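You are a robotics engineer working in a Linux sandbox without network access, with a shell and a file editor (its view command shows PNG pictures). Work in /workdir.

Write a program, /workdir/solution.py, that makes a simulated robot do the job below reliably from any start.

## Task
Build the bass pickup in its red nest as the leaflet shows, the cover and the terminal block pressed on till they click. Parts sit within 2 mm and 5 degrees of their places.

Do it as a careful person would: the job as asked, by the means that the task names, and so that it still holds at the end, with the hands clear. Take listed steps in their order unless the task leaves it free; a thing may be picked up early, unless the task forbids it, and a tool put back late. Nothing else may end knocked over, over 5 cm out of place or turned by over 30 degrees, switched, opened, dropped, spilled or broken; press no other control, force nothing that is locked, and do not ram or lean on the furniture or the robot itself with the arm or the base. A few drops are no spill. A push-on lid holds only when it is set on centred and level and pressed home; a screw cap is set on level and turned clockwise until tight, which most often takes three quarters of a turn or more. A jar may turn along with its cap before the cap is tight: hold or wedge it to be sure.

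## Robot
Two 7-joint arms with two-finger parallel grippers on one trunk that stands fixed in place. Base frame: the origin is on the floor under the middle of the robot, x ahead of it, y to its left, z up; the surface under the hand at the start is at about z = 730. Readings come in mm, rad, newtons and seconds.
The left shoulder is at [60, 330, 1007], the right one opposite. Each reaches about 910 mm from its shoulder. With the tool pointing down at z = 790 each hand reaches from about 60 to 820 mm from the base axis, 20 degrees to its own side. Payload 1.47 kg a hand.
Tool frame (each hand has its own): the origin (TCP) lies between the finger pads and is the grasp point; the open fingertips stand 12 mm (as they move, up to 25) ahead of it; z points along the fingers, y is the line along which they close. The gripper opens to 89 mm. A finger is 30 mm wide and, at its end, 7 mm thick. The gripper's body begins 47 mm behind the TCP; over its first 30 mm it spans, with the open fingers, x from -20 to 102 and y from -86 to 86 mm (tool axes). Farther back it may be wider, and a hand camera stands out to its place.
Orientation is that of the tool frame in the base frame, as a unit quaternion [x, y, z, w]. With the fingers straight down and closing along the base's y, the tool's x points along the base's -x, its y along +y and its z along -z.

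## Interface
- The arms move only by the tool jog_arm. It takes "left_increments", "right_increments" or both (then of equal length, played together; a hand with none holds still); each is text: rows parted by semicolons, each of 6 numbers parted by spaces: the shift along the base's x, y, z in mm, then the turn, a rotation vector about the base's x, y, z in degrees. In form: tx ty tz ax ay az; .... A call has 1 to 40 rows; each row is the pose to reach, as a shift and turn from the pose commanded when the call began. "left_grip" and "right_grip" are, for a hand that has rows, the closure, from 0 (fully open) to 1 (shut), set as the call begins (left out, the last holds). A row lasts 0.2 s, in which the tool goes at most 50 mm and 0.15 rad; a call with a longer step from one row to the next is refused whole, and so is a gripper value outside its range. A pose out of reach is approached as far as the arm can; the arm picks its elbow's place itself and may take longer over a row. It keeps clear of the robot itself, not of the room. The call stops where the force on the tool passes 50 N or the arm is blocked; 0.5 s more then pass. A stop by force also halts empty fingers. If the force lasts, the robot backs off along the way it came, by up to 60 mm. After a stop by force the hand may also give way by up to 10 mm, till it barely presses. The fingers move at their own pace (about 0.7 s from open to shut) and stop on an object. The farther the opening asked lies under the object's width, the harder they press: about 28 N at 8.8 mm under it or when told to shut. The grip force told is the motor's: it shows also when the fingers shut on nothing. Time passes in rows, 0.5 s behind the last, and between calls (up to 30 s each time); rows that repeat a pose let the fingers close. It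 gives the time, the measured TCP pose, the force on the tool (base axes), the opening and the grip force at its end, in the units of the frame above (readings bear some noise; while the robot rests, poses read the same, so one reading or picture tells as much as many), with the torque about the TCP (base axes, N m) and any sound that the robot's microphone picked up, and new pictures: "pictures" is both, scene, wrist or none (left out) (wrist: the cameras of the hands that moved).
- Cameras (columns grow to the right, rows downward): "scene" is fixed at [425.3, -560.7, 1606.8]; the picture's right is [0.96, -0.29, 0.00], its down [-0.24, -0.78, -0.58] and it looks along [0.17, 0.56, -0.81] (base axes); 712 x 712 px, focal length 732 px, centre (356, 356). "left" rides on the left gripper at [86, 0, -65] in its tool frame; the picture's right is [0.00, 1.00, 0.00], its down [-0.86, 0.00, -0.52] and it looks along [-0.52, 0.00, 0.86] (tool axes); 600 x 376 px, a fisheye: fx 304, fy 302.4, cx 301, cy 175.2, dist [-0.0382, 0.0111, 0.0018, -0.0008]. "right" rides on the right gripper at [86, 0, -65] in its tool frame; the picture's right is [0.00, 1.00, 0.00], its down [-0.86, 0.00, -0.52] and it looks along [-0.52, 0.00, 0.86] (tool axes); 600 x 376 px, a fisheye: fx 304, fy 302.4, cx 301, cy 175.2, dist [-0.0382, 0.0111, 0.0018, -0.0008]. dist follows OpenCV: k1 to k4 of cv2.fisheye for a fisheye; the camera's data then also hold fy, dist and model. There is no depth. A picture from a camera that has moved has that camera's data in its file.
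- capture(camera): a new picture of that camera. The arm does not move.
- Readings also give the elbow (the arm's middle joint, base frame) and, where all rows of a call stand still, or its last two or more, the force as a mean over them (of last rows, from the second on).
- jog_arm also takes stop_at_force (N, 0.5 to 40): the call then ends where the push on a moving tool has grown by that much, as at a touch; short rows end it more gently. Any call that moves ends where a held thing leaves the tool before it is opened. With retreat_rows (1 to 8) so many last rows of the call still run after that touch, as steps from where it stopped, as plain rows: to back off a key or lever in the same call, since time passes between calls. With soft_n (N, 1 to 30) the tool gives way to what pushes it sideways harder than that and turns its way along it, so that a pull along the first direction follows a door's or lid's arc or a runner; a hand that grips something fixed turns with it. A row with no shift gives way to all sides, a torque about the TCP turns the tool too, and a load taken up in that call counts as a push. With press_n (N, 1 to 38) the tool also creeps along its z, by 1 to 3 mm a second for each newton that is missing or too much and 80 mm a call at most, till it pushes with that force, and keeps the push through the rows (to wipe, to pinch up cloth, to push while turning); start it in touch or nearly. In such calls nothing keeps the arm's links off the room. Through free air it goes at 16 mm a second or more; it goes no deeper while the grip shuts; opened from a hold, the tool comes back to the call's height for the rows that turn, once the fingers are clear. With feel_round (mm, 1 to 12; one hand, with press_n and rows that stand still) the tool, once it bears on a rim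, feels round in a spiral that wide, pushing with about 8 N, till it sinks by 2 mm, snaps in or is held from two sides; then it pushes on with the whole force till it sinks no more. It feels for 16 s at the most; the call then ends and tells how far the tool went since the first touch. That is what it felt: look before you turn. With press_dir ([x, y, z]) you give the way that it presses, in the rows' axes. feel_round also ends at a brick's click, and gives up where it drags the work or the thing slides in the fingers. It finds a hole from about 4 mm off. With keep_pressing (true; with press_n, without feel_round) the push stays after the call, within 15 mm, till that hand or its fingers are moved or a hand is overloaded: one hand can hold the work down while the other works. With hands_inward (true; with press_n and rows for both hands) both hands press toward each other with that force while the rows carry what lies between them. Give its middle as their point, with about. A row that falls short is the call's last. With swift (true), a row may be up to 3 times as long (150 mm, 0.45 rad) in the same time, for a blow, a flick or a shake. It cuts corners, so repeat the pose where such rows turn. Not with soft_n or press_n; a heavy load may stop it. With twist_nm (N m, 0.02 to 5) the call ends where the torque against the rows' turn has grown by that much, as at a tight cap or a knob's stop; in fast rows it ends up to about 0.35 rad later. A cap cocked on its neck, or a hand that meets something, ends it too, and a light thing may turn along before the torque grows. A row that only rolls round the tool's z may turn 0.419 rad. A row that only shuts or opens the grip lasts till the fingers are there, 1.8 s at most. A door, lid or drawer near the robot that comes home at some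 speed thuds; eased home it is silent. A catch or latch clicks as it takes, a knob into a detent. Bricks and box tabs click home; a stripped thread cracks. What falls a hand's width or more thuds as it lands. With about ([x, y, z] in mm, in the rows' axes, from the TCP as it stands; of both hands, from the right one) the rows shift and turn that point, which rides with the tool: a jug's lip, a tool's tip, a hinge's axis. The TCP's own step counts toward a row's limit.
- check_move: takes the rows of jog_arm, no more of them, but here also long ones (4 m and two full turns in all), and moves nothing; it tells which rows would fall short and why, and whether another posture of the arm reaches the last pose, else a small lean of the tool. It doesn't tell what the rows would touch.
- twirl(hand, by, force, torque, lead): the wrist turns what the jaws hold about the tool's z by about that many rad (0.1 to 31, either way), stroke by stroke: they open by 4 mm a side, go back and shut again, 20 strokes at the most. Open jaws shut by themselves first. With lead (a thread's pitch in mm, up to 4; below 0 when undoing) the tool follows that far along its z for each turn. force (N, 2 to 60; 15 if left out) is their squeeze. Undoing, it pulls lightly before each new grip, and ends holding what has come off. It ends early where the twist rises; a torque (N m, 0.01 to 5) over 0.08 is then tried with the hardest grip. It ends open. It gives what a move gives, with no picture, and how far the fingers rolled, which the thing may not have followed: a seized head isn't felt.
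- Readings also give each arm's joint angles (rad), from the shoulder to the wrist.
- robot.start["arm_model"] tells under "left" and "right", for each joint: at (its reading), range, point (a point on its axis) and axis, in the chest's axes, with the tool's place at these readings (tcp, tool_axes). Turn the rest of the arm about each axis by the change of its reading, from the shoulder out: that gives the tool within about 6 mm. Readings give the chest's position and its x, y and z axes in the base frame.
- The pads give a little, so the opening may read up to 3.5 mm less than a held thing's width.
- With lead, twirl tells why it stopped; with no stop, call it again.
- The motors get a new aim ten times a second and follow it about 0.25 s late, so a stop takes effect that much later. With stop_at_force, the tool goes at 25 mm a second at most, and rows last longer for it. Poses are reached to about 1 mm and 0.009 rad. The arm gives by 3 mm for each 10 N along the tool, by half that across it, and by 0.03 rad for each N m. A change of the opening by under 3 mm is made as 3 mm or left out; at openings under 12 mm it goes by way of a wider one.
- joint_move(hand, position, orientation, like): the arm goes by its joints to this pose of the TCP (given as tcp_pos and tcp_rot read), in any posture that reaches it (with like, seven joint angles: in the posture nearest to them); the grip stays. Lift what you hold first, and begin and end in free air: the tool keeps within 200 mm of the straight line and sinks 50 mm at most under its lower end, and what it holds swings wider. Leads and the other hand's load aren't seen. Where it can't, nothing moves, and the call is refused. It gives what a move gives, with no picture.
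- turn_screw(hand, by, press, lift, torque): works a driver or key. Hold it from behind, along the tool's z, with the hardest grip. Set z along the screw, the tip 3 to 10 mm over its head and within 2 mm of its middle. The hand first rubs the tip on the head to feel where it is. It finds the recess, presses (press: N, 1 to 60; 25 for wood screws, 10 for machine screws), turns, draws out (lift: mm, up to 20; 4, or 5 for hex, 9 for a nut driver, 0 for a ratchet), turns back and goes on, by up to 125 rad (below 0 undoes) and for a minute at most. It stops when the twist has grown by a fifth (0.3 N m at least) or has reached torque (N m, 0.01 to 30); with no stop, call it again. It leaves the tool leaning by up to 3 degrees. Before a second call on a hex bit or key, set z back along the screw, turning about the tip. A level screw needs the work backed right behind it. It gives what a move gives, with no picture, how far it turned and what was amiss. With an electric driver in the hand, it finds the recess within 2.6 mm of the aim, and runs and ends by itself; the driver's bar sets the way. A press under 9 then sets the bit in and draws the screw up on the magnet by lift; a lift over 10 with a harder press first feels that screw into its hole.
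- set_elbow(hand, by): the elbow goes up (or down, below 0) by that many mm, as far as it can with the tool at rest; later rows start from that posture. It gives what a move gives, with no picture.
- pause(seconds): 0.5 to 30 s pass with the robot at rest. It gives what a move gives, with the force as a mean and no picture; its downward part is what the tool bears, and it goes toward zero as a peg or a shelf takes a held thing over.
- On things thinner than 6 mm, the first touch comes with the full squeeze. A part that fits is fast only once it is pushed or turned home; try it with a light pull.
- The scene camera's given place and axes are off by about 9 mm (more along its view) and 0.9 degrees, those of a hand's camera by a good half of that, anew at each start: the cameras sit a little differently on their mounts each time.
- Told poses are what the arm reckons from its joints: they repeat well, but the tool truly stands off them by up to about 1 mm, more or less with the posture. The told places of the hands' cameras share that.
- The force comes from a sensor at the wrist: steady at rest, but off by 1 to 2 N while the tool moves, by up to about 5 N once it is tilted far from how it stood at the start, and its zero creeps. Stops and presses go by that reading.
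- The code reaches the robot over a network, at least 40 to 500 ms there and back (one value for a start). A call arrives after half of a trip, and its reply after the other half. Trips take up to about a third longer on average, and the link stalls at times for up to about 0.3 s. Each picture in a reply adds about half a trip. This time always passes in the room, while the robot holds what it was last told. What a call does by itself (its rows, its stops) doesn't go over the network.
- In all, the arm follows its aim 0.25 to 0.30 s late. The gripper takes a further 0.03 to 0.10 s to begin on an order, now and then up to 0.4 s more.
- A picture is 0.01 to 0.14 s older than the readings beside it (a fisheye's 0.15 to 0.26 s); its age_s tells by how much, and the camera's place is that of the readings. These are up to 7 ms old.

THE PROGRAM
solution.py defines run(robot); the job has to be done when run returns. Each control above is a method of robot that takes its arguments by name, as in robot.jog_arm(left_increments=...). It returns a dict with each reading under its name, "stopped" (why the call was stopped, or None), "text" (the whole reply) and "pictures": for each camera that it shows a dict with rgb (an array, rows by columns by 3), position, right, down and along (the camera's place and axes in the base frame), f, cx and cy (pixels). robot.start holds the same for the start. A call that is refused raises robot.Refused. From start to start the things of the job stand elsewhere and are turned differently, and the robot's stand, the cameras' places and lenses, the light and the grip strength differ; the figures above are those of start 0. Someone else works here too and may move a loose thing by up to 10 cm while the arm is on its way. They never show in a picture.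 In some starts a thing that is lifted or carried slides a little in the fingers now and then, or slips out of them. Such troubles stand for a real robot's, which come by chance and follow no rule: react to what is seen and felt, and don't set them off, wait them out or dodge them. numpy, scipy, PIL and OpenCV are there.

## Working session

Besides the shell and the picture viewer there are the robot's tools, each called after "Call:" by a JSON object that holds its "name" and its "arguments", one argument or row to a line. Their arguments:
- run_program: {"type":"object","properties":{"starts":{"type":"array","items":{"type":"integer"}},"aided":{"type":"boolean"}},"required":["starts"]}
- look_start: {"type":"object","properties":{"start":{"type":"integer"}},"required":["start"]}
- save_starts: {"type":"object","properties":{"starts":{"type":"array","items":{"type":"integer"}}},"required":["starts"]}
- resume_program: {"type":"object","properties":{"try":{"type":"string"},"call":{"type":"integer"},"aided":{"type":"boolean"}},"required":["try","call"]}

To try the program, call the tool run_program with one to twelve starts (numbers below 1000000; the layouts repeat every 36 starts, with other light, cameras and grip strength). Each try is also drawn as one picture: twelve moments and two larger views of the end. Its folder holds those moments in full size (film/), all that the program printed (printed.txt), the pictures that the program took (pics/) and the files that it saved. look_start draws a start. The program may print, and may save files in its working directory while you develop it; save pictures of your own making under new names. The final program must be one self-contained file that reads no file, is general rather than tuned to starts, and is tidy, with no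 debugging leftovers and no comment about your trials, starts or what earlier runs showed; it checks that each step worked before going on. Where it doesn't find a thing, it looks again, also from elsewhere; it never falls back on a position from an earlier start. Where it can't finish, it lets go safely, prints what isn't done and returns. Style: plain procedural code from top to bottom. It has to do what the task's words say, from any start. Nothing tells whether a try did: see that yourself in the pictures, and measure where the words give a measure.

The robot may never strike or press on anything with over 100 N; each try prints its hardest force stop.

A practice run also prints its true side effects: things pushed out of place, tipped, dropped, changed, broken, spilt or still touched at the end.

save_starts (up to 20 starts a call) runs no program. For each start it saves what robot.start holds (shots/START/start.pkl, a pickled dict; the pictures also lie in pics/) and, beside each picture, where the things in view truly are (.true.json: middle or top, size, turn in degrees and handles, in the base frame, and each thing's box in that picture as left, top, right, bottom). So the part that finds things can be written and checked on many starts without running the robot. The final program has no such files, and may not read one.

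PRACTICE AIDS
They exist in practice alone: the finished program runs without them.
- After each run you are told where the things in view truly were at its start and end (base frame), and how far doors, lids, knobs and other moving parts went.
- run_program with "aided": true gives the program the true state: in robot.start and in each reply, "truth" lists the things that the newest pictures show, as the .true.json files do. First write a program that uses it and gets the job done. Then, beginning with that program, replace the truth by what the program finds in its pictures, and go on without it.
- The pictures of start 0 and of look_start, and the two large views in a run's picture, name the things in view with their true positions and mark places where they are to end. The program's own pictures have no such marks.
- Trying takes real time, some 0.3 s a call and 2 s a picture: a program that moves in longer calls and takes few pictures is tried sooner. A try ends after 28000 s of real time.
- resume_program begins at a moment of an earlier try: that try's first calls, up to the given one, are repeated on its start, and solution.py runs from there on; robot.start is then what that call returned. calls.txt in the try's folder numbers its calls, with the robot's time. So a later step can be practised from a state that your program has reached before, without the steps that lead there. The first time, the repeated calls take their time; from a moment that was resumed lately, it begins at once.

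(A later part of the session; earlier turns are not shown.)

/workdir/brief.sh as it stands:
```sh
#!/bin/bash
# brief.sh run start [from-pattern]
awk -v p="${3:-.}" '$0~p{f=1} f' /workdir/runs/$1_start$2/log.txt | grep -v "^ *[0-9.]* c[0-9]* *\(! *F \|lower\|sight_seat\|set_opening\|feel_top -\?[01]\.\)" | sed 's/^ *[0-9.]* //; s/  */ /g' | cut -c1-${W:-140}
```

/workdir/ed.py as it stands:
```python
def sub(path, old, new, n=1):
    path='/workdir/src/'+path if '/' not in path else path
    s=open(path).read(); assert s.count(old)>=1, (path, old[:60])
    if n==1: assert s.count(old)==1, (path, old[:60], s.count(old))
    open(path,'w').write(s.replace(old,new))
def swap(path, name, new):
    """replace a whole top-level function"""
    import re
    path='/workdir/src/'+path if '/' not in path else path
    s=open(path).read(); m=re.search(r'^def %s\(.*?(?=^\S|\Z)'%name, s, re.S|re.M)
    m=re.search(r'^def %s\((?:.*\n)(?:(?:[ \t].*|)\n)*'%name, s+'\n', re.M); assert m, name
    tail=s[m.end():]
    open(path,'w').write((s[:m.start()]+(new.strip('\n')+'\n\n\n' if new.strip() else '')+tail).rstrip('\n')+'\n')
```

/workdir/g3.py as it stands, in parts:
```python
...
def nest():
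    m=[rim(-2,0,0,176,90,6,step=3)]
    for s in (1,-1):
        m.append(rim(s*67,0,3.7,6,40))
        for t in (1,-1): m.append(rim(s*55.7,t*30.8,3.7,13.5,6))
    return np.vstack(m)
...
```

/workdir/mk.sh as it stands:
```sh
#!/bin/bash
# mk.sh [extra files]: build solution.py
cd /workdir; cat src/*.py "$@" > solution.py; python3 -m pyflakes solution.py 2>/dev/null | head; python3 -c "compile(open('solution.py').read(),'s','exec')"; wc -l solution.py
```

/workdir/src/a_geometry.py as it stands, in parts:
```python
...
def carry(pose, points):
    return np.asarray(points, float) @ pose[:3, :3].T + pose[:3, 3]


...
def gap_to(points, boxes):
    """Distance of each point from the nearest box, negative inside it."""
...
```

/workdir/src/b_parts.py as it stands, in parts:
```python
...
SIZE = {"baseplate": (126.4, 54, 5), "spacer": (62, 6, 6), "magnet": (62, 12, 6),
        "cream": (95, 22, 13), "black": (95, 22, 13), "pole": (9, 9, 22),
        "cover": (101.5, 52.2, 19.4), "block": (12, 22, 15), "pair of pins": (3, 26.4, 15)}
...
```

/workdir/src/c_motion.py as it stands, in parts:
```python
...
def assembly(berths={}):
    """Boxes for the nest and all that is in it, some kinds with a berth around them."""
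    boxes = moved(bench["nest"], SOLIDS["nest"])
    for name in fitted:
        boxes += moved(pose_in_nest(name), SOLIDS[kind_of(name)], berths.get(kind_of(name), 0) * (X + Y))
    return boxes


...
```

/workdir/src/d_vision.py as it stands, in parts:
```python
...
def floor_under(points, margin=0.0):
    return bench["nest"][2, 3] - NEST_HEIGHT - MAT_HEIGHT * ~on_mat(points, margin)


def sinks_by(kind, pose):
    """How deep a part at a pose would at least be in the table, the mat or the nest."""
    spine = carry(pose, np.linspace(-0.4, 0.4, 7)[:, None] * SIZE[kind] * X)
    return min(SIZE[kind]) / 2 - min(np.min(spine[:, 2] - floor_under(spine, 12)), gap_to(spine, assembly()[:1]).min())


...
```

```bash
cd /workdir && diff <(sed -n '/^def grasps/,/^def take_cost/p' src_old6/e_planning.py) <(sed -n '/^def grasps/,/^def take_cost/p' src/e_planning.py); ./brief.sh 028 252 "install.*cover" | head -30
```

```text
11c11
<     offsets = np.arange(-16, 17, 8) if length > 30 else np.arange(-12, 13, 4) if crosswise and length < 10 else np.arange(-8, 9, 4) if length < 10 else np.arange(-14, 15, 2)
---
>     farthest, step = (16, 8) if length > 30 else (14, 2) if length >= 10 else (12 if crosswise else 8, 4)
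17c17
<             for offset in offsets:
---
>             for offset in range(-farthest, farthest + 1, step):
c250 install cover True ==========
c251 examine block #251 NONE
c254 judge block [ 666.3 -253.25 744.34 -114.57 23.38 114.55] 0.00
c258 judge block [ 711.93 -132.78 745.38 -11.77 89.44 11.77] 0.00
c258 search_near block False 
c261 judge block [ 666.3 -253.07 744.83 18.02 88.71 -17.9 ] 0.00
c263 search_near block False 
c275 map_parts baseplate: block:[ 667 -253 744]L cream: cover: magnet: spacer: black: pole:
c276 examine block #276 NONE
c279 judge block [ 666.62 -253.15 744.34 -114.77 23.08 114.75] 0.00
c281 judge block [ 714.04 -133.32 745.38 -119.27 15.7 119.27] 0.00
c283 search_near block False 
c286 search_near block False 
c298 map_parts baseplate: block:[ 667 -253 744]L cream: cover: magnet: spacer: black: pole:
c299 examine block #299 NONE
c302 judge block [ 666.57 -253.48 744.98 -115.01 22.76 114.93] 0.00
c304 search_near block False 
c304 install block False ==========
c305 cpu 46 elbow (624.1, 11) nest [702.95 -76.41 761.38]
```

```bash
cd /workdir && cat src/d_vision.py | head -380
```

```text
# ---------------------------------------------------------------- colours

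# log(red / green) and log(blue / green), counted from those of the mat
COLOURS = {"mat": (0, 0), "wood": (0.57, -0.33), "grey": (0.43, -0.01), "green": (-0.07, -0.35),
           "cream": (0.47, -0.17), "orange": (0.95, -0.52), "red": (1.38, -0.14)}
USUAL_SHARE = {"baseplate": 0.5, "spacer": 0.55, "magnet": 0.55, "cream": 0.85, "black": 0.55,
               "pole": 0.5, "cover": 0.65, "block": 0.6}
# Wood and steel shade into cream where they shine: "pale" counts cream in part.
WOOD, STEEL = "wood pale", "grey pale"
COLOUR_OF = {"baseplate": "green", "spacer": WOOD, "magnet": STEEL, "cream": "cream orange",
             "black": "grey orange", "pole": STEEL, "cover": STEEL, "block": "orange"}


def chroma(rgb):
    logs = np.log(cv2.GaussianBlur(rgb.astype(np.float32), (0, 0), 0.7) + 8)
    return logs[..., [0, 2]] - logs[..., 1:2]


def mat_tint(views):
    """The mat's colour as this camera sees it."""
    values = np.concatenate([chroma(view["rgb"])[::3, ::3].reshape(-1, 2) for view in views])
    tint = np.array([-0.42, 0.0])
    for radius in (0.25, 0.15, 0.1):
        tint = np.median(values[np.linalg.norm(values - tint, axis=1) < radius], 0)
    return tint


def colour_map(view, colours):
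    """For each pixel, how surely it has one of these colours."""
    if "colours" not in view:
        values = chroma(view["rgb"]) - arms[view["hand"]]["tint"].astype(np.float32)
        misses = np.array([np.sum((values - np.float32(centre)) ** 2, -1) for centre in COLOURS.values()])
        weights = np.exp((misses.min(0) - misses) / (2 * 0.07 ** 2))
        view["colours"] = dict(zip(COLOURS, np.uint8(255 * weights / weights.sum(0))))
        view["colours"]["pale"] = np.uint8(0.6 * view["colours"]["cream"])
    return sum(view["colours"][name] / np.float32(255) for name in colours.split())


# ---------------------------------------------------------------- fitting edge models to pictures

def view_tool(view):
    return frame(arms[view["hand"]]["offset"]) @ view["told"]


def camera(view):
    return view_tool(view) @ arms[view["hand"]]["mount"]


def finger_shadows(width, grow=1.5):
    """Boxes, in the tool's frame, for what of the gripper can hide a thing from its camera."""
    tip, gap = fingertip(width), max(width / 2 - 7, min(width / 2 - 0.75, 5))
    boxes = [box(0, 0, -90, -55, 60, 150)]
    for s in (1, -1):
        boxes += [box(0, s * (width / 2 + 3.8 + grow / 2), tip - 18, tip + grow, 30 + 2 * grow, 7.6 + 2 * grow),
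                  box(0, s * (width / 2 + 6.3 + grow / 2), tip - 42, tip - 15, 30 + 2 * grow, 12.6 + 2 * grow),
                  box(0, s * (gap + 23), tip - 90, tip - 38, 40, 46)]
    return boxes


def finger_edges(width):
    tip, half = fingertip(width), width / 2
    return np.vstack([piece for s in (1, -1) for piece in (
        edge((15, s * (half + 7.6), tip - 15), (15, s * (half + 7.6), tip - 4), X, X, 1),
        edge((13.5, s * (half + 2.5), tip), (13.5, s * (half + 5.2), tip), X, X, 0.4),
        edge((-10, s * half, tip - 1.8), (10, s * half, tip - 1.8), X, X, 1.5),
        edge((-14.75, s * half, tip - 20), (-14.75, s * half, tip - 6), X, X, 1.5))])


def edge_places(model, pose):
    """Places and directions of a model's samples, for a pose in the camera's frame."""
    points, tangents = carry(pose, model[:, :3]), model[:, 3:6] @ pose[:3, :3].T
    return points + model[:, 12:] * unit(np.cross(tangents, points)), tangents


def in_picture(view, points):
    pixels = to_pixels(view, points)
    height, width = view["rgb"].shape[:2]
    return ((pixels > 4) & (pixels < (width - 5, height - 5))).all(-1) & (unit(points)[..., 2] > 0.53)


def visible_edges(view, model, pose, boxes, outline=False):
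    """The samples that show in a view; with outline, only those on the thing's silhouette."""
    points, _ = edge_places(model, pose)
    facing = np.sum(model[:, 6:12].reshape(-1, 2, 3) @ pose[:3, :3].T * -unit(points)[:, None], -1)
    shown = (facing.max(1) > 0.05) & in_picture(view, points) & ~hidden(np.zeros(3), points, boxes)
    return model[shown & (facing.min(1) < 0.1)] if outline else model[shown]


def edge_normals(view, model, pose):
    """The samples' pixels, and the unit normals of their edges there, pointing out of the thing."""
    points, tangents = edge_places(model, pose)
    pixels = to_pixels(view, points)
    along = unit(to_pixels(view, points + 0.1 * tangents) - pixels)
    normals = np.stack([-along[:, 1], along[:, 0]], 1)
    outward = (model[:, 6:9] + model[:, 9:12]) @ pose[:3, :3].T + points - carry(pose, model[:, :3])
    signs = np.sum((to_pixels(view, points + 0.1 * outward) - pixels) * normals, 1)
    return pixels, np.where(signs[:, None] < 0, -normals, normals)


def seek_edges(view, model, pose, reach, colour):
    """Where the picture's edge lies nearest to each sample: pixels, normals and weights.

    With a colour, the edge sought is where that colour ends."""
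    pixels, normals = edge_normals(view, model, pose)
    steps = np.arange(-reach - 2.5, reach + 2.51, 0.5)
    sideways = np.arange(-1.5, 1.6)[:, None] * (normals[:, None, ::-1] * (1, -1))
    grid = (pixels[:, None] + steps[:, None] * normals[:, None])[:, :, None] + sideways[:, None]
    profile = sample(view["light"] if colour is None else colour_map(view, colour), grid).mean(2)
    slope = 2 * ndimage.gaussian_filter1d(profile, 1.3, axis=1, order=1, mode="nearest")
    if colour is None:
        slope = np.linalg.norm(slope, axis=2)
        strength = 116 * slope / (profile.mean(2) + 0.004) ** 0.55
    else:
        slope = np.maximum(-slope, 0)
        strength = 70 * slope
    peaks = (slope >= np.roll(slope, -1, 1)) & (slope > np.roll(slope, 1, 1)) & (np.abs(steps) <= reach + 0.25)
    merit = np.where(peaks, strength / (strength + 10) * np.exp(-(steps / reach) ** 2), 0)
    rows, best = np.arange(len(model)), np.clip(merit.argmax(1), 1, len(steps) - 2)
    before, at, after = (slope[rows, best + k] for k in (-1, 0, 1))
    found = steps[best] + 0.5 * np.clip(0.5 * (before - after) / (before - 2 * at + after - 1e-12), -0.5, 0.5)
    power = np.where(merit.max(1) > 0, strength[rows, best] ** 2, 0)
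    return pixels + found[:, None] * normals, normals, power / (power + 36)


def solve(scene, spread, reaches, colour=None, start=None):
    """The numbers that lay a scene's models on their pictures' edges, and the share of edges met.

    scene(numbers) lists (view, model, pose, hiding boxes), the last two in the camera's frame.
    Each number is expected within its spread of zero."""
    spread = np.asarray(spread, float)
    numbers, free = np.zeros(len(spread)) if start is None else start.copy(), np.flatnonzero(spread)
    for reach in reaches:
        items = scene(numbers)
        models = [visible_edges(view, model, pose, boxes, colour is not None) for view, model, pose, boxes in items]
        if sum(map(len, models)) < 8:
            return numbers, 0.0
        found = [seek_edges(item[0], model, item[2], reach, colour) for item, model in zip(items, models)]
        targets, normals, weights = (np.concatenate(parts) for parts in zip(*found))
        trials = [numbers] + [numbers + 1e-3 * np.eye(len(spread))[k] for k in free]
        pixels = np.array([np.concatenate([to_pixels(item[0], edge_places(model, item[2])[0])
                                           for item, model in zip(scene(trial), models)]) for trial in trials])
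        misses = np.sum((pixels - targets) * normals, -1)
        slopes, step = (misses[1:] - misses[0]).T / 1e-3, np.zeros(len(free))
        for k in range(8):
            trust = weights / (1 + ((misses[0] + slopes @ step) / max(0.3, 0.6 * reach / (1 + k))) ** 2)
            step = -np.linalg.solve(slopes.T @ (slopes * trust[:, None]) + np.diag(spread[free] ** -2.0),
                                    slopes.T @ (trust * misses[0]) + numbers[free] / spread[free] ** 2)
        numbers[free] += step
    return numbers, float(np.mean(weights * np.exp(-((misses[0] + slopes @ step) / 0.8) ** 2)))


def best_of(fits):
    return max(fits, key=lambda result: result[1])


def fit(views, model, pose, spread, reaches=(3, 2, 1.5), colour=None, hiders=(), start=None):
    """A model's pose, refined on pictures within the spread (mm, degrees, own axes), and the share of edges met."""
    backs = [inverse(camera(view)) for view in views]
    boxes = [moved(back @ view_tool(view), finger_shadows(view["width"])) + moved(back, hiders)
             for view, back in zip(views, backs)]
    if start is not None:
        step = inverse(pose) @ start
        start = np.r_[step[:3, 3], turn_between(frame(), step)]

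    def scene(six):
        trial = pose @ nudge(six)
        return [(view, model, back @ trial, hiding) for view, back, hiding in zip(views, backs, boxes)]

    numbers, share = solve(scene, spread, reaches, colour, start)
    return pose @ nudge(numbers), share


# ---------------------------------------------------------------- searching the bench by colour

def level_grid(region, level, step):
    """Points over a region (x from, x to, y from, y to)."""
    xs, ys = np.meshgrid(np.arange(*region[:2], step), np.arange(*region[2:], step), indexing="ij")
    return np.stack([xs, ys, np.full(xs.shape, level)], -1).astype(np.float32)


def open_pixels(view, known):
    """For each pixel, whether it shows something else than the fingers and the known boxes."""
    clear = np.zeros(view["rgb"].shape[:2], np.uint8)
    cv2.circle(clear, (int(view["cx"]), int(view["cy"])), int(view["fx"]), 1, -1)
    clear[[0, 1, -2, -1]] = clear[:, [0, 1, -2, -1]] = 0
    boxes = moved(view_tool(view), finger_shadows(view["width"], 2.0)) + list(known)
    for centre, half in moved(inverse(camera(view)), boxes):
        for outline in to_pixels(view, carry(centre, CUBE_FACES * half)):
            cv2.fillPoly(clear, [outline.round().astype(np.int32)], 0)
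    return clear.astype(np.float32)


def plan_view(views, colour, grid, known=()):
    """The share of a colour at each point of a grid, over all views, and how well each point is seen."""
    total, seen = np.zeros(grid.shape[:2], np.float32), np.zeros(grid.shape[:2], np.float32)
    for view in views:
        back = inverse(camera(view)).astype(np.float32)
        points = np.float32(grid) @ back[:3, :3].T + back[:3, 3]
        clear = open_pixels(view, known)
        both = sample(np.dstack([clear, clear * colour_map(view, colour)]), to_pixels(view, points))
        weight = (300 * float(camera(view)[2, 3] - grid[0, 0, 2]) / np.einsum("ijk,ijk->ij", points, points)) ** 2
        seen += weight * both[..., 0]
        total += weight * both[..., 1]
    return total / (seen + 1e-3), seen


def stencil(length, width, yaw, step):
    """A kernel that rewards a colour inside a footprint, and counts it against the bands around it."""
    radius = int((np.hypot(length, width) / 2 + 12) / step)
    xs, ys = np.mgrid[-radius:radius + 1, -radius:radius + 1] * step
    along, across = np.abs(carry(turn(Z, -yaw), np.stack([xs, ys, 0 * xs], -1))[..., :2]).transpose(2, 0, 1)
    if length == width:
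        along = across = np.hypot(xs, ys)
    gap = 2.0 + 0.06 * width
    beyond, beside = along - length / 2, across - width / 2
    inside = (beyond <= -1) & (beside <= -1)
    sides = (beside > gap) & (beside <= gap + 4) & ((length == width) | (beyond < 0))
    ends = (beyond > gap) & (beyond <= gap + 4) & ((length == width) | (beside < 0))
    return np.float32(inside / inside.sum() - 0.7 * sides / sides.sum() - 0.6 * ends / ends.sum())


def match(views, colour, footprint, grid, count=1, known=(), allowed=True):
    """The best places on a grid for a footprint of that colour: a list of (score, frame)."""
    length, width = footprint
    share, _ = plan_view(views, colour, grid, known)
    best, yaws = np.full(share.shape, -9, np.float32), np.zeros(share.shape, np.float32)
    for yaw in [0] if length == width else np.arange(0, 180, 7.5 if length > 3 * width else 15):
        score = cv2.filter2D(share, -1, stencil(length, width, yaw, grid[1, 0, 0] - grid[0, 0, 0]),
                             borderType=cv2.BORDER_CONSTANT)
        yaws[score > best] = yaw
        best = np.maximum(best, score)
    best, found = np.where(allowed, best, -9), []
    for _ in range(count):
        i, j = np.unravel_index(best.argmax(), best.shape)
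        found.append((float(best[i, j]), frame(grid[i, j]) @ turn(Z, yaws[i, j])))
        near = np.s_[max(i - 80, 0):i + 80, max(j - 80, 0):j + 80]
        local = np.abs(carry(inverse(found[-1][1]), grid[near]))
        best[near][(local[..., 0] < 0.5 * length + 6) & (local[..., 1] < 0.5 * width + 6)] = -9
    return found


# ---------------------------------------------------------------- the cameras, the nest and its surroundings

WORK, TABLE = (310, 960, -640, 620), 730.0


def rough_nest(views):
    score, pose = match(views, "red", (176, 90), level_grid(WORK, TABLE + MAT_HEIGHT + NEST_HEIGHT, 3.0))[0]
    return pose if score > 0.5 else None


def rough_mount(views):
    """The shift of a camera on its mount that lays the open fingers' edges on those in its pictures."""
    shade = np.mean([np.log(view["light"].mean(2) + 0.01) for view in views], 0)
    contrast = np.hypot(*np.gradient(cv2.GaussianBlur(shade, (0, 0), 1.2)))
    across, along = np.arange(-13.5, 14, 0.75), np.arange(-24, 25, 1.5)
    shifts = np.array(list(product(across, across, along)), np.float32)
    points = np.float32(carry(inverse(MOUNT), finger_edges(views[0]["width"])[::3, :3]))
    return shifts[np.sqrt(sample(contrast, to_pixels(views[0], points - shifts[:, None]))).mean(1).argmax()]


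def calibrate(hand, views, nest):
    """Fit a camera's mount to its fingers and to the nest in its last two views. Returns the nest and its share."""
    def unpack(numbers):
        return MOUNT @ nudge(numbers[:6]), nest @ nudge(np.r_[numbers[6:9], 0, 0, numbers[9]])

    def scene(numbers, model):
        mount, pose = unpack(numbers)
        back = inverse(mount)
        items = [(view, model, back @ inverse(view["told"]) @ pose, moved(back, finger_shadows(view["width"], 4)))
                 for view in views]
        return items + [(view, finger_edges(view["width"]), back, []) for view in views if model is not body]

    body = np.vstack([rim(0, 0, -1.9, 176, 90, 6, step=4), rim(0, 0, -NEST_HEIGHT, 176, 90, 6, face=-Z, step=4)])
    numbers, views = np.r_[rough_mount(views), np.zeros(7)], views[-2:]
    numbers, _ = solve(lambda trial: scene(trial, body), [0] * 6 + [9, 9, 0, 4], (16, 12, 8, 5, 3), "red", numbers)
    arms[hand]["mount"], nest = unpack(numbers)
    label = level_grid((66, 84, -43, -36), 0, 1.0)
    nest = min([nest, nest @ turn(Z, 180)], key=lambda pose: plan_view(views, "red", carry(pose, label))[0].mean())
    nest = nest @ shift(2)
    starts = [np.r_[numbers[:6], x, y, 0, 0] for x, y in ((0, 0), (2, 0), (-2, 0), (0, 2), (0, -2))]
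    numbers, share = best_of(solve(lambda trial: scene(trial, EDGES["nest"]), [4, 4, 7, 0.6, 0.6, 0.6, 9, 9, 3, 4],
                                   (4, 4, 3, 3, 2, 1.5, 1.5), start=start) for start in starts)
    arms[hand]["mount"], nest = unpack(numbers)
    return nest, share


def rectangle_box(points, low, high, grow):
    (x, y), (length, width), yaw = cv2.minAreaRect(points[:, :2].astype(np.float32))
    return shift(x, y, (low + high) / 2) @ turn(Z, yaw), np.array([length + grow, width + grow, high - low]) / 2


def patches(mask, least):
    """The connected patches of a mask with at least that many points, the largest first."""
    _, labels, stats, _ = cv2.connectedComponentsWithStats(mask.astype(np.uint8))
    areas = stats[1:, cv2.CC_STAT_AREA]
    return [labels == k + 1 for k in np.argsort(-areas) if areas[k] >= least]


def on_mat(points, margin=0.0):
    centre, half = bench["mat"]
    return (np.abs(carry(inverse(centre), points))[..., :2] < half[:2] - margin).all(-1)


def over_nest(points, margin=0.0):
    return (np.abs(carry(inverse(bench["nest"]), points) + 2 * X)[..., :2] < (88 + margin, 45 + margin)).all(-1)


def floor_under(points, margin=0.0):
    return bench["nest"][2, 3] - NEST_HEIGHT - MAT_HEIGHT * ~on_mat(points, margin)


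def sinks_by(kind, pose):
    """How deep a part at a pose would at least be in the table, the mat or the nest."""
    spine = carry(pose, np.linspace(-0.4, 0.4, 7)[:, None] * SIZE[kind] * X)
    return min(SIZE[kind]) / 2 - min(np.min(spine[:, 2] - floor_under(spine, 12)), gap_to(spine, assembly()[:1]).min())


def bare_around(points):
    """How far (mm) the mat was seen to be bare around points."""
    return sample(bench["bare"], (points[..., 1::-1] - (WORK[2], WORK[0])) / 2)


def map_bench(views):
    """Find the mat, its bare places and the leaflet that stands on it."""
    level = bench["nest"][2, 3] - NEST_HEIGHT
    grid = level_grid(WORK, level, 2.0)
    share, seen = plan_view(views, "mat", grid)
    mat = grid[patches(ndimage.binary_opening(share > 0.5, iterations=2), 1)[0]]
    bench["mat"] = rectangle_box(mat, level - MAT_HEIGHT, level, 4)
    bench["floors"] = [box(650, 0, level - 200, level - MAT_HEIGHT, 1400, 2400),
                       rectangle_box(mat, level - MAT_HEIGHT, level, 11)]
    bench["bare"] = np.float32(2 * ndimage.distance_transform_edt(share > 0.6))
    bench["leaflet"], bench["racks"] = [], []
    behind = (share < 0.5) & (seen > 0.02) & (grid[..., 0] > bench["nest"][0, 3] + 70) & on_mat(grid)
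    for sheet in patches(cv2.morphologyEx(behind.astype(np.uint8), cv2.MORPH_OPEN, np.ones((45, 45))), 1)[:1]:
        foot = grid[sheet][grid[sheet][:, 0] < grid[sheet][:, 0].min() + 25]
        bench["leaflet"].append((shift(foot[:, 0].min() - 2, (foot[:, 1].max() + foot[:, 1].min()) / 2, level)
                                 @ turn(Y, 30) @ shift(60, 0, 170), np.array([60, np.ptp(foot[:, 1]) / 2 + 4, 170])))


def map_racks(views):
    """Find the low wooden racks on the mat. A bar that lies above the mat hides its two rests."""
    level = bench["nest"][2, 3] - NEST_HEIGHT
    grid = level_grid(WORK, level + REST_HEIGHT, 2.0)
    share, _ = plan_view(views, WOOD, grid, known_boxes(1.5))
    wood = ndimage.binary_closing((share > 0.45) & on_mat(grid, 25), iterations=2)
    bench["racks"] = [rectangle_box(grid[patch], level, level + REST_HEIGHT, 4) for patch in patches(wood, 8)]
    for kind in BARS:
        rests = [box(end * 18.6, 0, -3 - REST_HEIGHT, -3, 9, SIZE[kind][1] + 9) for end in (1, -1)]
        for pose in loose[kind]:
            bench["racks"] += moved(pose, rests) if pose[2, 3] > level + REST_HEIGHT else []


# ---------------------------------------------------------------- finding the parts

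def known_boxes(grow, but=None, with_nest=True):
    """Boxes for the leaflet, the nest and the larger parts, except the part at that pose."""
    boxes = bench["leaflet"] + (assembly() if with_nest else [])
    for kind in loose.keys() - {"pole"}:
        boxes += [solid for pose in others(kind, but) for solid in moved(pose, SOLIDS[kind])]
    return moved(frame(), boxes, grow)


def around(pose, reach):
    x, y = pose[:2, 3]
    return x - reach, min(x + reach, WORK[1]), y - reach, y + reach


def look_alikes(kind, but=None):
    """Boxes for the known things on and around the nest that could be mistaken for a part."""
    colour = COLOUR_OF[kind].split()[0]
    boxes = moved(bench["nest"], SOLIDS["nest"][1:] + [box(75, -39.5, 0, 0.2, 22, 8)], 1.0) if colour == "grey" else []
    for name in fitted:
        if COLOUR_OF[kind_of(name)].startswith(colour):
            boxes += moved(pose_in_nest(name), SOLIDS[kind_of(name)], 1.0)
    return boxes + known_boxes(2.5, but, False)
```

```bash
cd /workdir && cat src/d_vision.py | tail -n +381
```

```text
def floors_for(kind, on_nest):
    """What a part may lie on: its height, a test for places over it, and how much it is favoured in doubt."""
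    long, nest = SIZE[kind][0] > 70, bench["nest"]
    mat = nest[2, 3] - NEST_HEIGHT
    margin = -60 if long else 10 if kind == "spacer" else -5
    floors = [(mat, lambda grid: on_mat(grid, margin) & ~over_nest(grid), 0)]
    if kind in BARS:
        floors.append((mat + REST_HEIGHT, lambda grid: on_mat(grid, 20), 0 if on_nest else 0.1))
    else:
        floors.append((mat - MAT_HEIGHT, lambda grid: ~on_mat(grid, -40 if long else 1), 0))
    if on_nest:
        tops = {0} | {round((inverse(nest) @ pose_in_nest(name))[2, 3] + SIZE[kind_of(name)][2] / 2) for name in fitted}
        floors += [(nest[2, 3] + top, lambda grid: over_nest(grid, 6), 0) for top in tops]
    return floors


def candidates(views, kind, region, count, but=None, on_nest=False):
    """Rough poses, with their scores and the best first, at which the views may show a part."""
    length, width, height = SIZE[kind]
    ways = {"pole": [(0, (9, 9), 22), (90, (22, 7), 7)], "block": [(90, (15, 22), 12)]}.get(
        kind, [(0, (length, width), height)])
    found, kept, known = [], [], look_alikes(kind, but) if on_nest else known_boxes(2.5, but)
    for (floor, over, favour), (roll, footprint, top) in product(floors_for(kind, on_nest), ways):
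        grid = level_grid(region, floor + top, 2.5 if length > 70 else 1.5)
        allowed = over(grid)
        matches = match(views, COLOUR_OF[kind], footprint, grid, count, known, allowed) if allowed.any() else []
        for score, pose in matches:
            found.append((score + favour, pose @ shift(z=half_height(kind, turn(Y, roll)) - top) @ turn(Y, roll)))
    for score, pose in sorted(found, key=lambda item: -item[0]):
        if all(np.linalg.norm((pose - other)[:2, 3]) > (20 if roll_of(pose) else 13) for _, other in kept):
            kept.append((score, pose))
    return kept[:count]


def upright_spread(pose, sideways, up, tip, spin):
    """Spreads for a fit, in the axes of a part as it lies."""
    axes = np.abs(lying(pose)[:3, :3]).round()
    return np.r_[(sideways, sideways, up) @ axes, (tip, tip, spin) @ axes]


def slid_to(view, pose, level):
    """The pose at another height that a view shows at the same place."""
    way = pose[:3, 3] - camera(view)[:3, 3]
    return frame(way * (level - pose[2, 3]) / way[2]) @ pose


def laid_flat(view, kind, pose):
    """The pose that a view shows at the same place, lying flat on the nearest of table, mat and rests."""
    rest, sizes = resting(kind, pose)
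    flat = frame(pose[:3, 3]) @ turn(Z, heading(rest[:3, 1]) - 90) @ lying(pose)
    levels = bench["nest"][2, 3] - NEST_HEIGHT + sizes[2] / 2 + np.array([-MAT_HEIGHT, 0, REST_HEIGHT])
    return slid_to(view, flat, levels[np.abs(levels - pose[2, 3]).argmin()])


def face_marks(view, pose, side):
    """How grey (screws) and how dark (socket) the middle of the block's upper (1) or lower (-1) face looks."""
    ys = np.arange(-8, 8.1, 0.5)
    strips = np.array([[(x, y, 7.5 * side) for y in ys] for x in (0, -4.6, 4.6)])
    pixels = to_pixels(view, carry(inverse(camera(view)) @ pose, strips))
    redness, light = sample(chroma(view["rgb"])[..., 0], pixels), sample(view["light"][..., 0], pixels)
    grey = np.median(redness[1:]) - np.percentile(redness[0], 25)
    dark = 1 - np.median(light[0]) / np.median(light[1:])
    return grey, dark


def refine_block(views, rough, outlined, edged):
    """Tell a standing block from a lying one by its upper face, and a lying one's screws from its socket."""
    view, (x, y, _) = views[0], rough[:3, 3]
    floors = {float(floor_under(np.array([x + dx, y + dy, 0]))) for dx in (-12, 12) for dy in (-12, 12)}
    fits = {}
    for roll in (0, 90):
        ways = [slid_to(view, frame(rough[:3, 3]) @ turn(Z, heading(rough[:3, 1]) + spin) @ turn(Y, roll),
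                        floor + half_height("block", turn(Y, roll))) for floor in floors for spin in (0, 45, 90, 135)]
        fits[roll] = best_of(edged(way, outlined(way, 0.5, 0), 0.7, 0.3) for way in ways)
    grey, dark = face_marks(view, fits[0][0], 1)
    if fits[0][1] > 0.7 * fits[90][1] and (grey > 0.2 or dark > 0.5):
        return fits[0][0] @ turn(Y, 0 if grey > 0.2 and dark < 0.75 else 180), fits[0][1]
    pose, share = fits[90]
    toward = unit(camera(view)[:3, 3] - pose[:3, 3]) @ pose[:3, 2]
    screws = face_marks(view, pose, np.sign(toward))[0] > 0.08 if abs(toward) > 0.42 else None
    backward = pose[:3, 2] @ rough[:3, 2] < 0 if screws is None else screws != (toward > 0)
    return (pose @ turn(X, 180) if backward else pose), share


def carve(views, kind, rough):
    """A frame along the body that all views show in a slim part's colour near a rough pose, or None."""
    length, width, _ = SIZE[kind]
    reach, step = np.array([length / 2 + 25, width / 2 + 20, 32]), 1.5 if length < 70 else 2.0
    grid = np.stack(np.meshgrid(*[np.arange(-half, half, step) for half in reach], indexing="ij"), -1)
    points = carry(rough, grid.reshape(-1, 3))
    solids = moved(frame(), assembly()[:1] + known_boxes(0, None, False), -1)
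    votes = np.where((points[:, 2] > floor_under(points) - 2) & (on_mat(points, 3) | (kind != "spacer")), 0, -9)
    for view in views:
        clear = open_pixels(view, look_alikes(kind))
        pixels = to_pixels(view, carry(inverse(camera(view)), points))
        shown = (sample(clear, pixels) > 0.9) & ~hidden(camera(view)[:3, 3], points, solids)
        votes += shown * np.where(sample(colour_map(view, COLOUR_OF[kind]), pixels) > 0.4, 1, -9)
    labels, count = ndimage.label(votes.reshape(grid.shape[:3]) >= 2)
    if not count:
        return None
    nearness = np.exp(-np.sum((2 * grid / reach)[..., :2] ** 2, -1))
    body = points[labels.ravel() == 1 + np.bincount(labels.ravel(), nearness.ravel())[1:].argmax()]
    axis = rough[:3, 0]
    for _ in range(3):
        along = (body - body.mean(0)) @ axis
        axis = unit(along @ (body - body.mean(0)))
    middle = body.mean(0) + axis * np.mean(np.percentile(along, (1, 99)))
    return frame(middle) @ turn(Z, heading(axis)) @ turn(Y, -np.degrees(np.arcsin(axis[2])))


def refine_tumbled(views, kind, rough, hiders):
    """The pose of a slim part that may lean, or lie on its side, and the share of its edges met."""
    body = carve(views, kind, rough)
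    if body is None:
        return rough, 0.0
    spread, fits = [5, 3, 3, 15, 5, 5], []
    for bank, along in product(range(-30, 31 if kind == "spacer" else 121, 30), (0, -7, 7)):
        start = body @ shift(along) @ turn(X, bank)
        start, _ = fit(views, OUTLINES[kind], start, spread, (6, 4, 3, 2), COLOUR_OF[kind], hiders)
        fits.append(fit(views, EDGES[kind], start, spread, (3, 2, 1.5, 1.5), None, hiders))
    pose, share = max(fits, key=lambda result: result[1] - 0.1 * max(sinks_by(kind, result[0]) - 2, 0))
    alike = [pose @ turn(X, bank) for bank in range(0, 360, 90 if kind == "spacer" else 180)]
    return max(alike, key=lambda way: way[2, 2]), share


def refine(views, kind, rough, but=None, fallen=False):
    """The pose of a loose part from a rough one, and the share of its edges that the views bear out.

    A small part, or one on its side, keeps about its height and its slope unless it may have fallen."""
    hiders = [solid for solid in known_boxes(0, but) if np.linalg.norm(solid[0][:3, 3] - rough[:3, 3]) < 170]
    views = sorted(views, key=lambda view: np.linalg.norm(camera(view)[:3, 3] - rough[:3, 3]))
    views = [view for view in views if in_picture(view, carry(inverse(camera(view)), rough[:3, 3]))][:3] or views[:1]
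    scale = 300 / np.linalg.norm(camera(views[0])[:3, 3] - rough[:3, 3])
    disc = kind == "pole" and not roll_of(rough)

    def outlined(pose, up, tip):
        reaches = [max(reach * scale, 2.5) for reach in (7, 5, 3, 2, 1)[0 if SIZE[kind][0] > 70 else 1:]]
        return fit(views, OUTLINES["disc" if disc else kind], pose, upright_spread(pose, 5, up, tip, 0 if disc else 15),
                   reaches, COLOUR_OF[kind], hiders)[0]

    def edged(pose, start, up, tip):
        return fit(views, OUTLINES["disc"] if disc else EDGES[kind], pose,
                   upright_spread(pose, 4, up, tip, 0 if disc else 15), (max(1.2 * scale, 3), 3, 2, 1.5, 1.5),
                   None, hiders, start)

    if kind == "block":
        return refine_block(views, rough, outlined, edged)
    if fallen and is_slim(kind):
        pose, share = refine_tumbled(views, kind, rough, moved(frame(), hiders, -0.7))
    elif SIZE[kind][0] < 70 or on_side(rough):
        pose, share = edged(rough, outlined(rough, 5 * fallen, 0), 5 * fallen, 0)
        if not fallen:
            return pose, share
    else:
        level, free = outlined(rough, 0, 0), outlined(rough, 6, 5)
        half = free @ nudge(np.r_[0, 0, 0, turn_between(frame(), inverse(free) @ level) / 2])
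        flips = [frame(), turn(Z, 180)] if kind == "baseplate" else [frame()]
        starts = (level, free, half, outlined(slid_to(views[0], level, level[2, 3] + 10), 6, 5))
        pose, _ = best_of(edged(rough @ flip, start @ flip, 6, 8) for start in starts for flip in flips)
        pose, share = edged(pose, None, 6, 8)
    flat, flat_share = edged(laid_flat(views[0], kind, pose), None, 0, 0)
    sunk = pose[2, 3] < floor_under(pose[:3, 3], 15) + resting(kind, pose)[1][2] / 2 - 0.5
    return (flat if (sunk or flat_share > 0.77 * share) and abs(flat[2, 3] - pose[2, 3]) < 3.5 + sunk else pose), share


def colour_share(view, kind, pose):
    """How much of a part's upper face shows its colour."""
    rest, (length, width, height) = resting(kind, pose)
    spots = np.stack(np.meshgrid(*[np.linspace(-0.3, 0.3, 7) * side for side in (length, width)], [height / 2]), -1)
    points = carry(inverse(camera(view)) @ rest, spots.reshape(-1, 3))
    return float(np.mean(sample(colour_map(view, COLOUR_OF[kind]), to_pixels(view, points)) * in_picture(view, points)))


def is_spacer(views, pose, but):
    """Whether what views show at a pose is a spacer, and not a short rest, its twin or the table's wood."""
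    share, seen = plan_view(views, WOOD, carry(pose, level_grid((-27, 28, 0, 1), 3, 1.0)), look_alikes("spacer", but))
    return np.mean((share < 0.4) & (seen > 0.02)) < 0.25 and np.mean(share > 0.4) > 0.4 and on_mat(pose[:3, 3], 3)


def judge(views, kind, rough, but=None, fallen=False):
    """How well views bear out a part near a rough pose (about 1 if they do), and its refined pose."""
    pose, share = refine(views, kind, rough, but, fallen)
    if sinks_by(kind, pose) > 2.5 or (kind == "spacer" and not is_spacer(views, pose, but)):
        return 0.0, pose
    return share * min(max(colour_share(view, kind, pose) for view in views) / 0.4, 1) / USUAL_SHARE[kind], pose


def is_new(kind, pose, but=None):
    """Whether a pose is apart from those of the loose parts of its kind that are known already."""
    return all(np.linalg.norm((pose - other)[:2, 3]) > (15 if roll_of(pose) or roll_of(other) else 9)
               for other in others(kind, but))


def examine(view, kind, guess):
    """The pose of a part that is thought to lie at a guess, from one close view; None if it doesn't show."""
    results = [judge([view], kind, guess, guess)]
    if results[0][0] < 0.85:
        results += [judge([view], kind, pose, guess)
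                    for score, pose in candidates([view], kind, around(guess, 130), 3 if kind == "pole" else 1, guess)
                    if score > 0.3 and is_new(kind, pose, guess)]
    merit, pose = max(results, key=lambda result: result[0])
    return pose if merit > 0.55 else None


def map_poles(views, region, least):
    """Add the poles that the views show in a region to the list of loose ones."""
    poles = loose.setdefault("pole", [])
    wanted = sum(kind_of(name) == "pole" for name in SEATS if name not in fitted)
    for score, pose in candidates(views, "pole", region, wanted) if wanted else ():
        if score > least and all(np.linalg.norm((pose - other)[:2, 3]) > (20 if roll_of(pose) or roll_of(other) else 13)
                                 for other in poles):
            poles.append(pose)


def map_parts(views):
    """Find all the parts that are not in yet, the most telling ones first."""
    loose.clear()
    for kind in ("baseplate", "block", "cream", "cover", "magnet", "spacer", "black"):
        wanted = sum(kind_of(name) == kind for name in SEATS if name not in fitted)
        found = [pose for score, pose in candidates(views, kind, WORK, wanted) if score > 0.25] if wanted else []
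        loose[kind] = [refine(views, kind, pose)[0] for pose in found]
    map_racks(views)
    map_poles(views, WORK, 0.45)


# ---------------------------------------------------------------- the held part and its seat

def sight_assembly(view, hiders):
    """What a view adds to the known place of the nest and all in it, as a frame to put in front of their poses."""
    pieces = [EDGES["nest"]]
    for name in fitted:
        if kind_of(name) != "pole":
            pose, model = inverse(bench["nest"]) @ pose_in_nest(name), EDGES[kind_of(name)].copy()
            model[:, :3] = carry(pose, model[:, :3])
            model[:, 3:12] = (model[:, 3:12].reshape(-1, 3) @ pose[:3, :3].T).reshape(-1, 9)
            pieces.append(model)
    nest, share = fit([view], np.vstack(pieces), bench["nest"], [2, 2, 2, 0.4, 0.4, 0.6], (7, 5, 3, 2, 1.5),
                      hiders=hiders + moved(frame(), assembly(), -0.4))
    return nest @ inverse(bench["nest"]), share


def sight_seat(view, name, hiders):
    """A part's seat as a view shows it, measured on the part that guides it."""
    mend, _ = sight_assembly(view, hiders)
    if name == "baseplate":
        return mend @ seat_of(name)
    guide = "baseplate" if kind_of(name) != "pole" else "cream bobbin" if SEATS[name][1, 3] > 0 else "black bobbin"
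    pose, _ = fit([view], EDGES[kind_of(guide)], mend @ pose_in_nest(guide), [0.3, 0.3, 0.2, 0.05, 0.05, 0.2],
                  (2, 1.5, 1.5), hiders=hiders + moved(mend, assembly(), -0.4))
    return pose @ (SEATS[name] if guide == "baseplate" else inverse(SEATS[guide]) @ SEATS[name])


def sight_held(view, kind, grasped):
    """A held part's pose in the tool's frame, and the share of its edges met. It may have slid since it was grasped."""
    spread = {"pole": [2, 0.4, 0.5, 0.2, 0.5, 0], "block": [1, 0.4, 0.7, 0.2, 0.5, 1]}.get(
        kind, [1, 0.4, 0.5, 1, 0.5, 1] if kind in BARS else [2, 0.4, 1.5, 0.7, 1.5, 1])
    pads = shift(z=fingertip(view["width"]) - 3)

    def slid(x, z, angle):
        prior = view_tool(view) @ pads @ shift(x, 0, z) @ turn(Y, angle) @ inverse(pads) @ grasped
        if kind in BARS:
            colour = COLOUR_OF[kind] + " orange"
            prior, _ = fit([view], EDGES[kind], prior, [4, 0, 0.4, 0, 1, 0], (18, 10, 6, 3), colour)
        pose, share = fit([view], EDGES[kind], prior, spread, (6, 4, 3, 2, 1.5, 1.5)[2 * (kind in BARS):])
        return inverse(view_tool(view)) @ pose, share

    pose, share = slid(0, 0, 0)
    if kind not in BARS and share < 0.8 * USUAL_SHARE[kind]:
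        steps = (product(range(-12, 13, 3), (-2, 0, 2), range(-12, 13, 4)) if SIZE[kind][0] > 70
                 else product((-6, -3, 0, 3, 6), (-2, 0, 2), (0,)))
        far, far_share = best_of(slid(*step) for step in steps)
        if far_share > share + 0.3 * USUAL_SHARE[kind]:
            return far, far_share
    return pose, share


def aligned(view, name):
    """A view with its camera's place mended so that it shows a part's seat where that is known to be."""
    mend = seat_of(name) @ inverse(sight_seat(view, name, moved(seat_of(name), SOLIDS[kind_of(name)], 1.0)))
    return {**view, "told": frame(-arms[view["hand"]]["offset"]) @ mend @ view_tool(view)}


def is_tipped(view, pose):
    """Whether a view along a spacer shows it broader than its top, as one that is tipped about its length is."""
    strips = np.array([[(x, side * 4.4, 2) for x in range(-24, 25, 3)] for side in (1, -1)])
    pixels = to_pixels(view, carry(inverse(camera(view)) @ pose, strips))
    return sample(colour_map(view, WOOD), pixels).mean(1).max() > 0.79


def sight_fitted(views, name):
    """Where a part that has been let go stands, in its seat's frame, and the share of its edges met."""
    kind, seat, hiders = kind_of(name), seat_of(name), moved(frame(), assembly(), -0.4)
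    views = [aligned(view, name) for view in views]
    model = OUTLINES["disc"] if kind == "pole" else EDGES[kind]
    spread = {"pole": [0.3, 0.3, 5, 0, 0, 0], "spacer": [4, 2, 3, 1, 3, 3],
              "magnet": [4, 2, 3, 8, 3, 3]}.get(kind, [0.7, 0.7, 4, 1, 3, 1])
    starts = [raised(seat, height) for height in np.arange(0, ENTRY[kind] + 1, 2.0)]
    if kind in BARS:
        starts = [fit(views, OUTLINES[kind], start, spread, (18, 10, 5, 3), COLOUR_OF[kind], hiders)[0]
                  for start in starts]
    pose, share = best_of(fit(views, model, seat, spread, (4, 3, 2, 1.5, 1.5), None, hiders, start) for start in starts)
    share *= min(max(colour_share(view, kind, pose) for view in views) / 0.4, 1)
    return inverse(seat) @ pose @ turn(X, 45 * (kind == "spacer" and is_tipped(views[0], pose))), share
```

```bash
cd /workdir && python3 - <<'E'
from ed import *
swap('d_vision.py','sinks_by','''def sinks_by(kind, pose):
    """How deep a part at a pose would at least be in the table, the mat or the nest."""
    longest = np.eye(3)[np.argmax(SIZE[kind])] * np.ptp(SIZE[kind])
    spine = carry(pose, np.linspace(-0.45, 0.45, 7)[:, None] * longest)
    return min(SIZE[kind]) / 2 - min(np.min(spine[:, 2] - floor_under(spine, 12)), gap_to(spine, assembly()[:1]).min())
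''')
E
./mk.sh dbg.py; cat lg2.py; python3 summ.py runs/028_* | grep -v "^[0-9]* pole [0-9] :  x w[0-9.]* v-\?[0-9.]* w[0-9.]* T([^)]*) h[0-9.]* h[0-9.]* v[T0-9.-]* in" | cut -c1-260 | wc
```

```text
2052 solution.py
exec(open('/workdir/lg.py').read())
def cases():
    out=[]
    for d in sorted(glob.glob('runs/0[12][0-9]_*')):
        if int(d[5:8])<16 or not glob.glob(d+'/log.pkl'): continue
        for i,e in enumerate(getlog(d)):
            if e['fn']=='candidates' and len(e['state'][4][0])==2 and len(e['state'][4])==4 and e['state'][4][2]!=WORK: out.append((d,i,e))
    return out
def truths(views,kind):
    T={}
    for v in views:
        for t in v['truth'] or []:
            if truth_kind(t)==kind: T[tuple(t['centre'])]=t
    return list(T.values())
import os
def bar_cases():
    out=[]
    for d in sorted(glob.glob('/workdir/runs/01[3-8]_*')):
        if not glob.glob(d+'/log.pkl'): continue
        last=None
        for e in getlog(d):
            if e['fn']=='take': last=e
            if e['fn']=='sight_held':
                if last is not None and e['state'][4][1] in('spacer','magnet'): out.append((d,e))
                last=None
    return out
def ends_of(k):
    m=EDGES[k]; return m[(np.abs(m[:,0])>30.9)&(np.abs(m[:,4])>0.9)]
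def end_shares(v,k,P):
    r=[]
    for s in (1,-1):
        m=ends_of(k); m=m[(m[:,0]*s*(inverse(view_tool(v))@P)[0,0]>0)]
        m=np.vstack([m,m,m])
        r.append(fit([v],m,P,[0.01]*6,(1.5,))[1])
    return r
    210    3760   27271
```

```bash
cd /workdir && python3 summ.py runs/028_start252 | cut -c1-230
```

```text
== runs/028_start252
110 baseplate :  !the arm was blocked! MAP x v0.1 w54.0 T(r t-0 c0.3) h.51 h.51 h.56 vT1.4 feel[-0.5,1.3,0.5]? in(-0.4,1.3,0.1/0.0) fit(-0.3,-0.0,0.2;-0.4,0.3).58
205 spacer 1 :  x vT8.2 top0.2 v0.6 w5.5 T(l t-0 c4.4 stage) h.62(1.6,0.0,-0.5) vT4.0 set_down spacer True x vT8.5 top0.5 v0.3 w5.5 T(r t7 c2.6) h.61 h.61 h.62 vT1.8 feel[-1.0,-0.6,0.3] feel[0.1,0.2,-0.2]? in(-0.9,-0.5,1.0/1.0) fi
247 spacer 2 :  x vT8.0 top-0.0 v-0.2 w5.5 T(l t14 c4.3) h.57 h.57 h.66 v1.6 feel[1.2,0.1,0.0] in(0.7,0.3,0.9/1.0) fit(0.0,0.1,-1.1;0.2,0.2).53
288 magnet :  x vT8.1 top0.1 v-0.3 w12.0 T(l t20 c7.8) h.46 h.46 h.42 vT2.8 feel[-1.5,0.3,-1.7] in(-1.5,0.0,-0.5/0.1) fit(-0.5,-0.4,0.1;0.0,-0.3).67
317 cream :  x v0.2 w22.0 T(l t26 c7.5) h.93 h.93 h.94 vT1.9 in(0.0,-0.4,0.4/0.0) fit(0.4,-0.0,-0.7;-0.0,-0.8).96
346 black :  x v-0.6 w22.0 T(l t20 c6.0) h.49 h.49 h.43 vT1.7 in(0.4,0.0,5.1/4.9) fit(0.2,-0.3,-0.1;-0.0,0.3).49
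376 pole 1 :  x v-0.2 w9.1 T(r t-7 c3.0) h.63 h.63 h.67 v1.0 in(0.3,0.2,3.2/3.7) fit(0.1,-0.0,-1.2;0.0,0.0).53
402 pole 2 :  x v0.1 w9.7 T(r t7 c2.9) h.62 h.62 h.53 v0.9 in(0.2,0.2,3.2/3.7) fit(0.0,0.0,-0.3;0.0,0.0).51
429 pole 3 :  x v-0.3 w9.7 T(r t7 c3.2) h.53 h.53 h.61 v0.7 in(-0.1,-0.4,2.9/3.7) fit(0.0,-0.0,-0.3;0.0,0.0).48
453 pole 4 :  x v-0.0 w9.7 T(r t-0 c2.2) h.65 h.65 h.56 v0.9 in(0.0,0.4,3.1/3.7) fit(0.0,0.0,-0.1;0.0,0.0).68
479 pole 5 :  x v-0.1 w9.1 T(r t7 c2.6) h.50 h.50 h.43 v1.4 in(0.1,0.4,3.2/3.3) fit(0.1,-0.0,0.5;0.0,0.0).57
505 pole 6 :  x v-0.4 w9.1 T(r t-0 c2.1) h.68 h.68 h.70 v1.3 in(-0.2,-0.0,3.6/3.7) fit(0.0,-0.0,-0.2;0.0,0.0).56
531 pole 7 :  x v0.7 w9.1 T(r t-0 c2.1) h.65 h.65 h.65 v0.5 in(0.4,-0.1,2.7/3.7) fit(0.1,0.2,-0.1;0.0,0.0).71
559 pole 8 :  x v0.3 w9.1 T(r t-0 c2.1) h.66 h.66 h.65 v0.4 in(-0.1,-0.1,2.6/3.7) fit(-0.0,0.1,-0.6;0.0,0.0).78
596 cover :  x v0.1 w51.7 T(r t-0 c0.3) h.63 h.63 h.63 vT2.8 in(0.8,0.1,1.3/0.0) vT2.5 HEARD-snap !the held thing left the tool! press_home cover True
824 block False :  xNONE search_near block False search_near block False MAP xNONE search_near block False search_near block False MAP xNONE search_near block False
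828.1 c305 cpu 46 elbow (624.1, 11) nest [702.95 -76.41 761.38]
```

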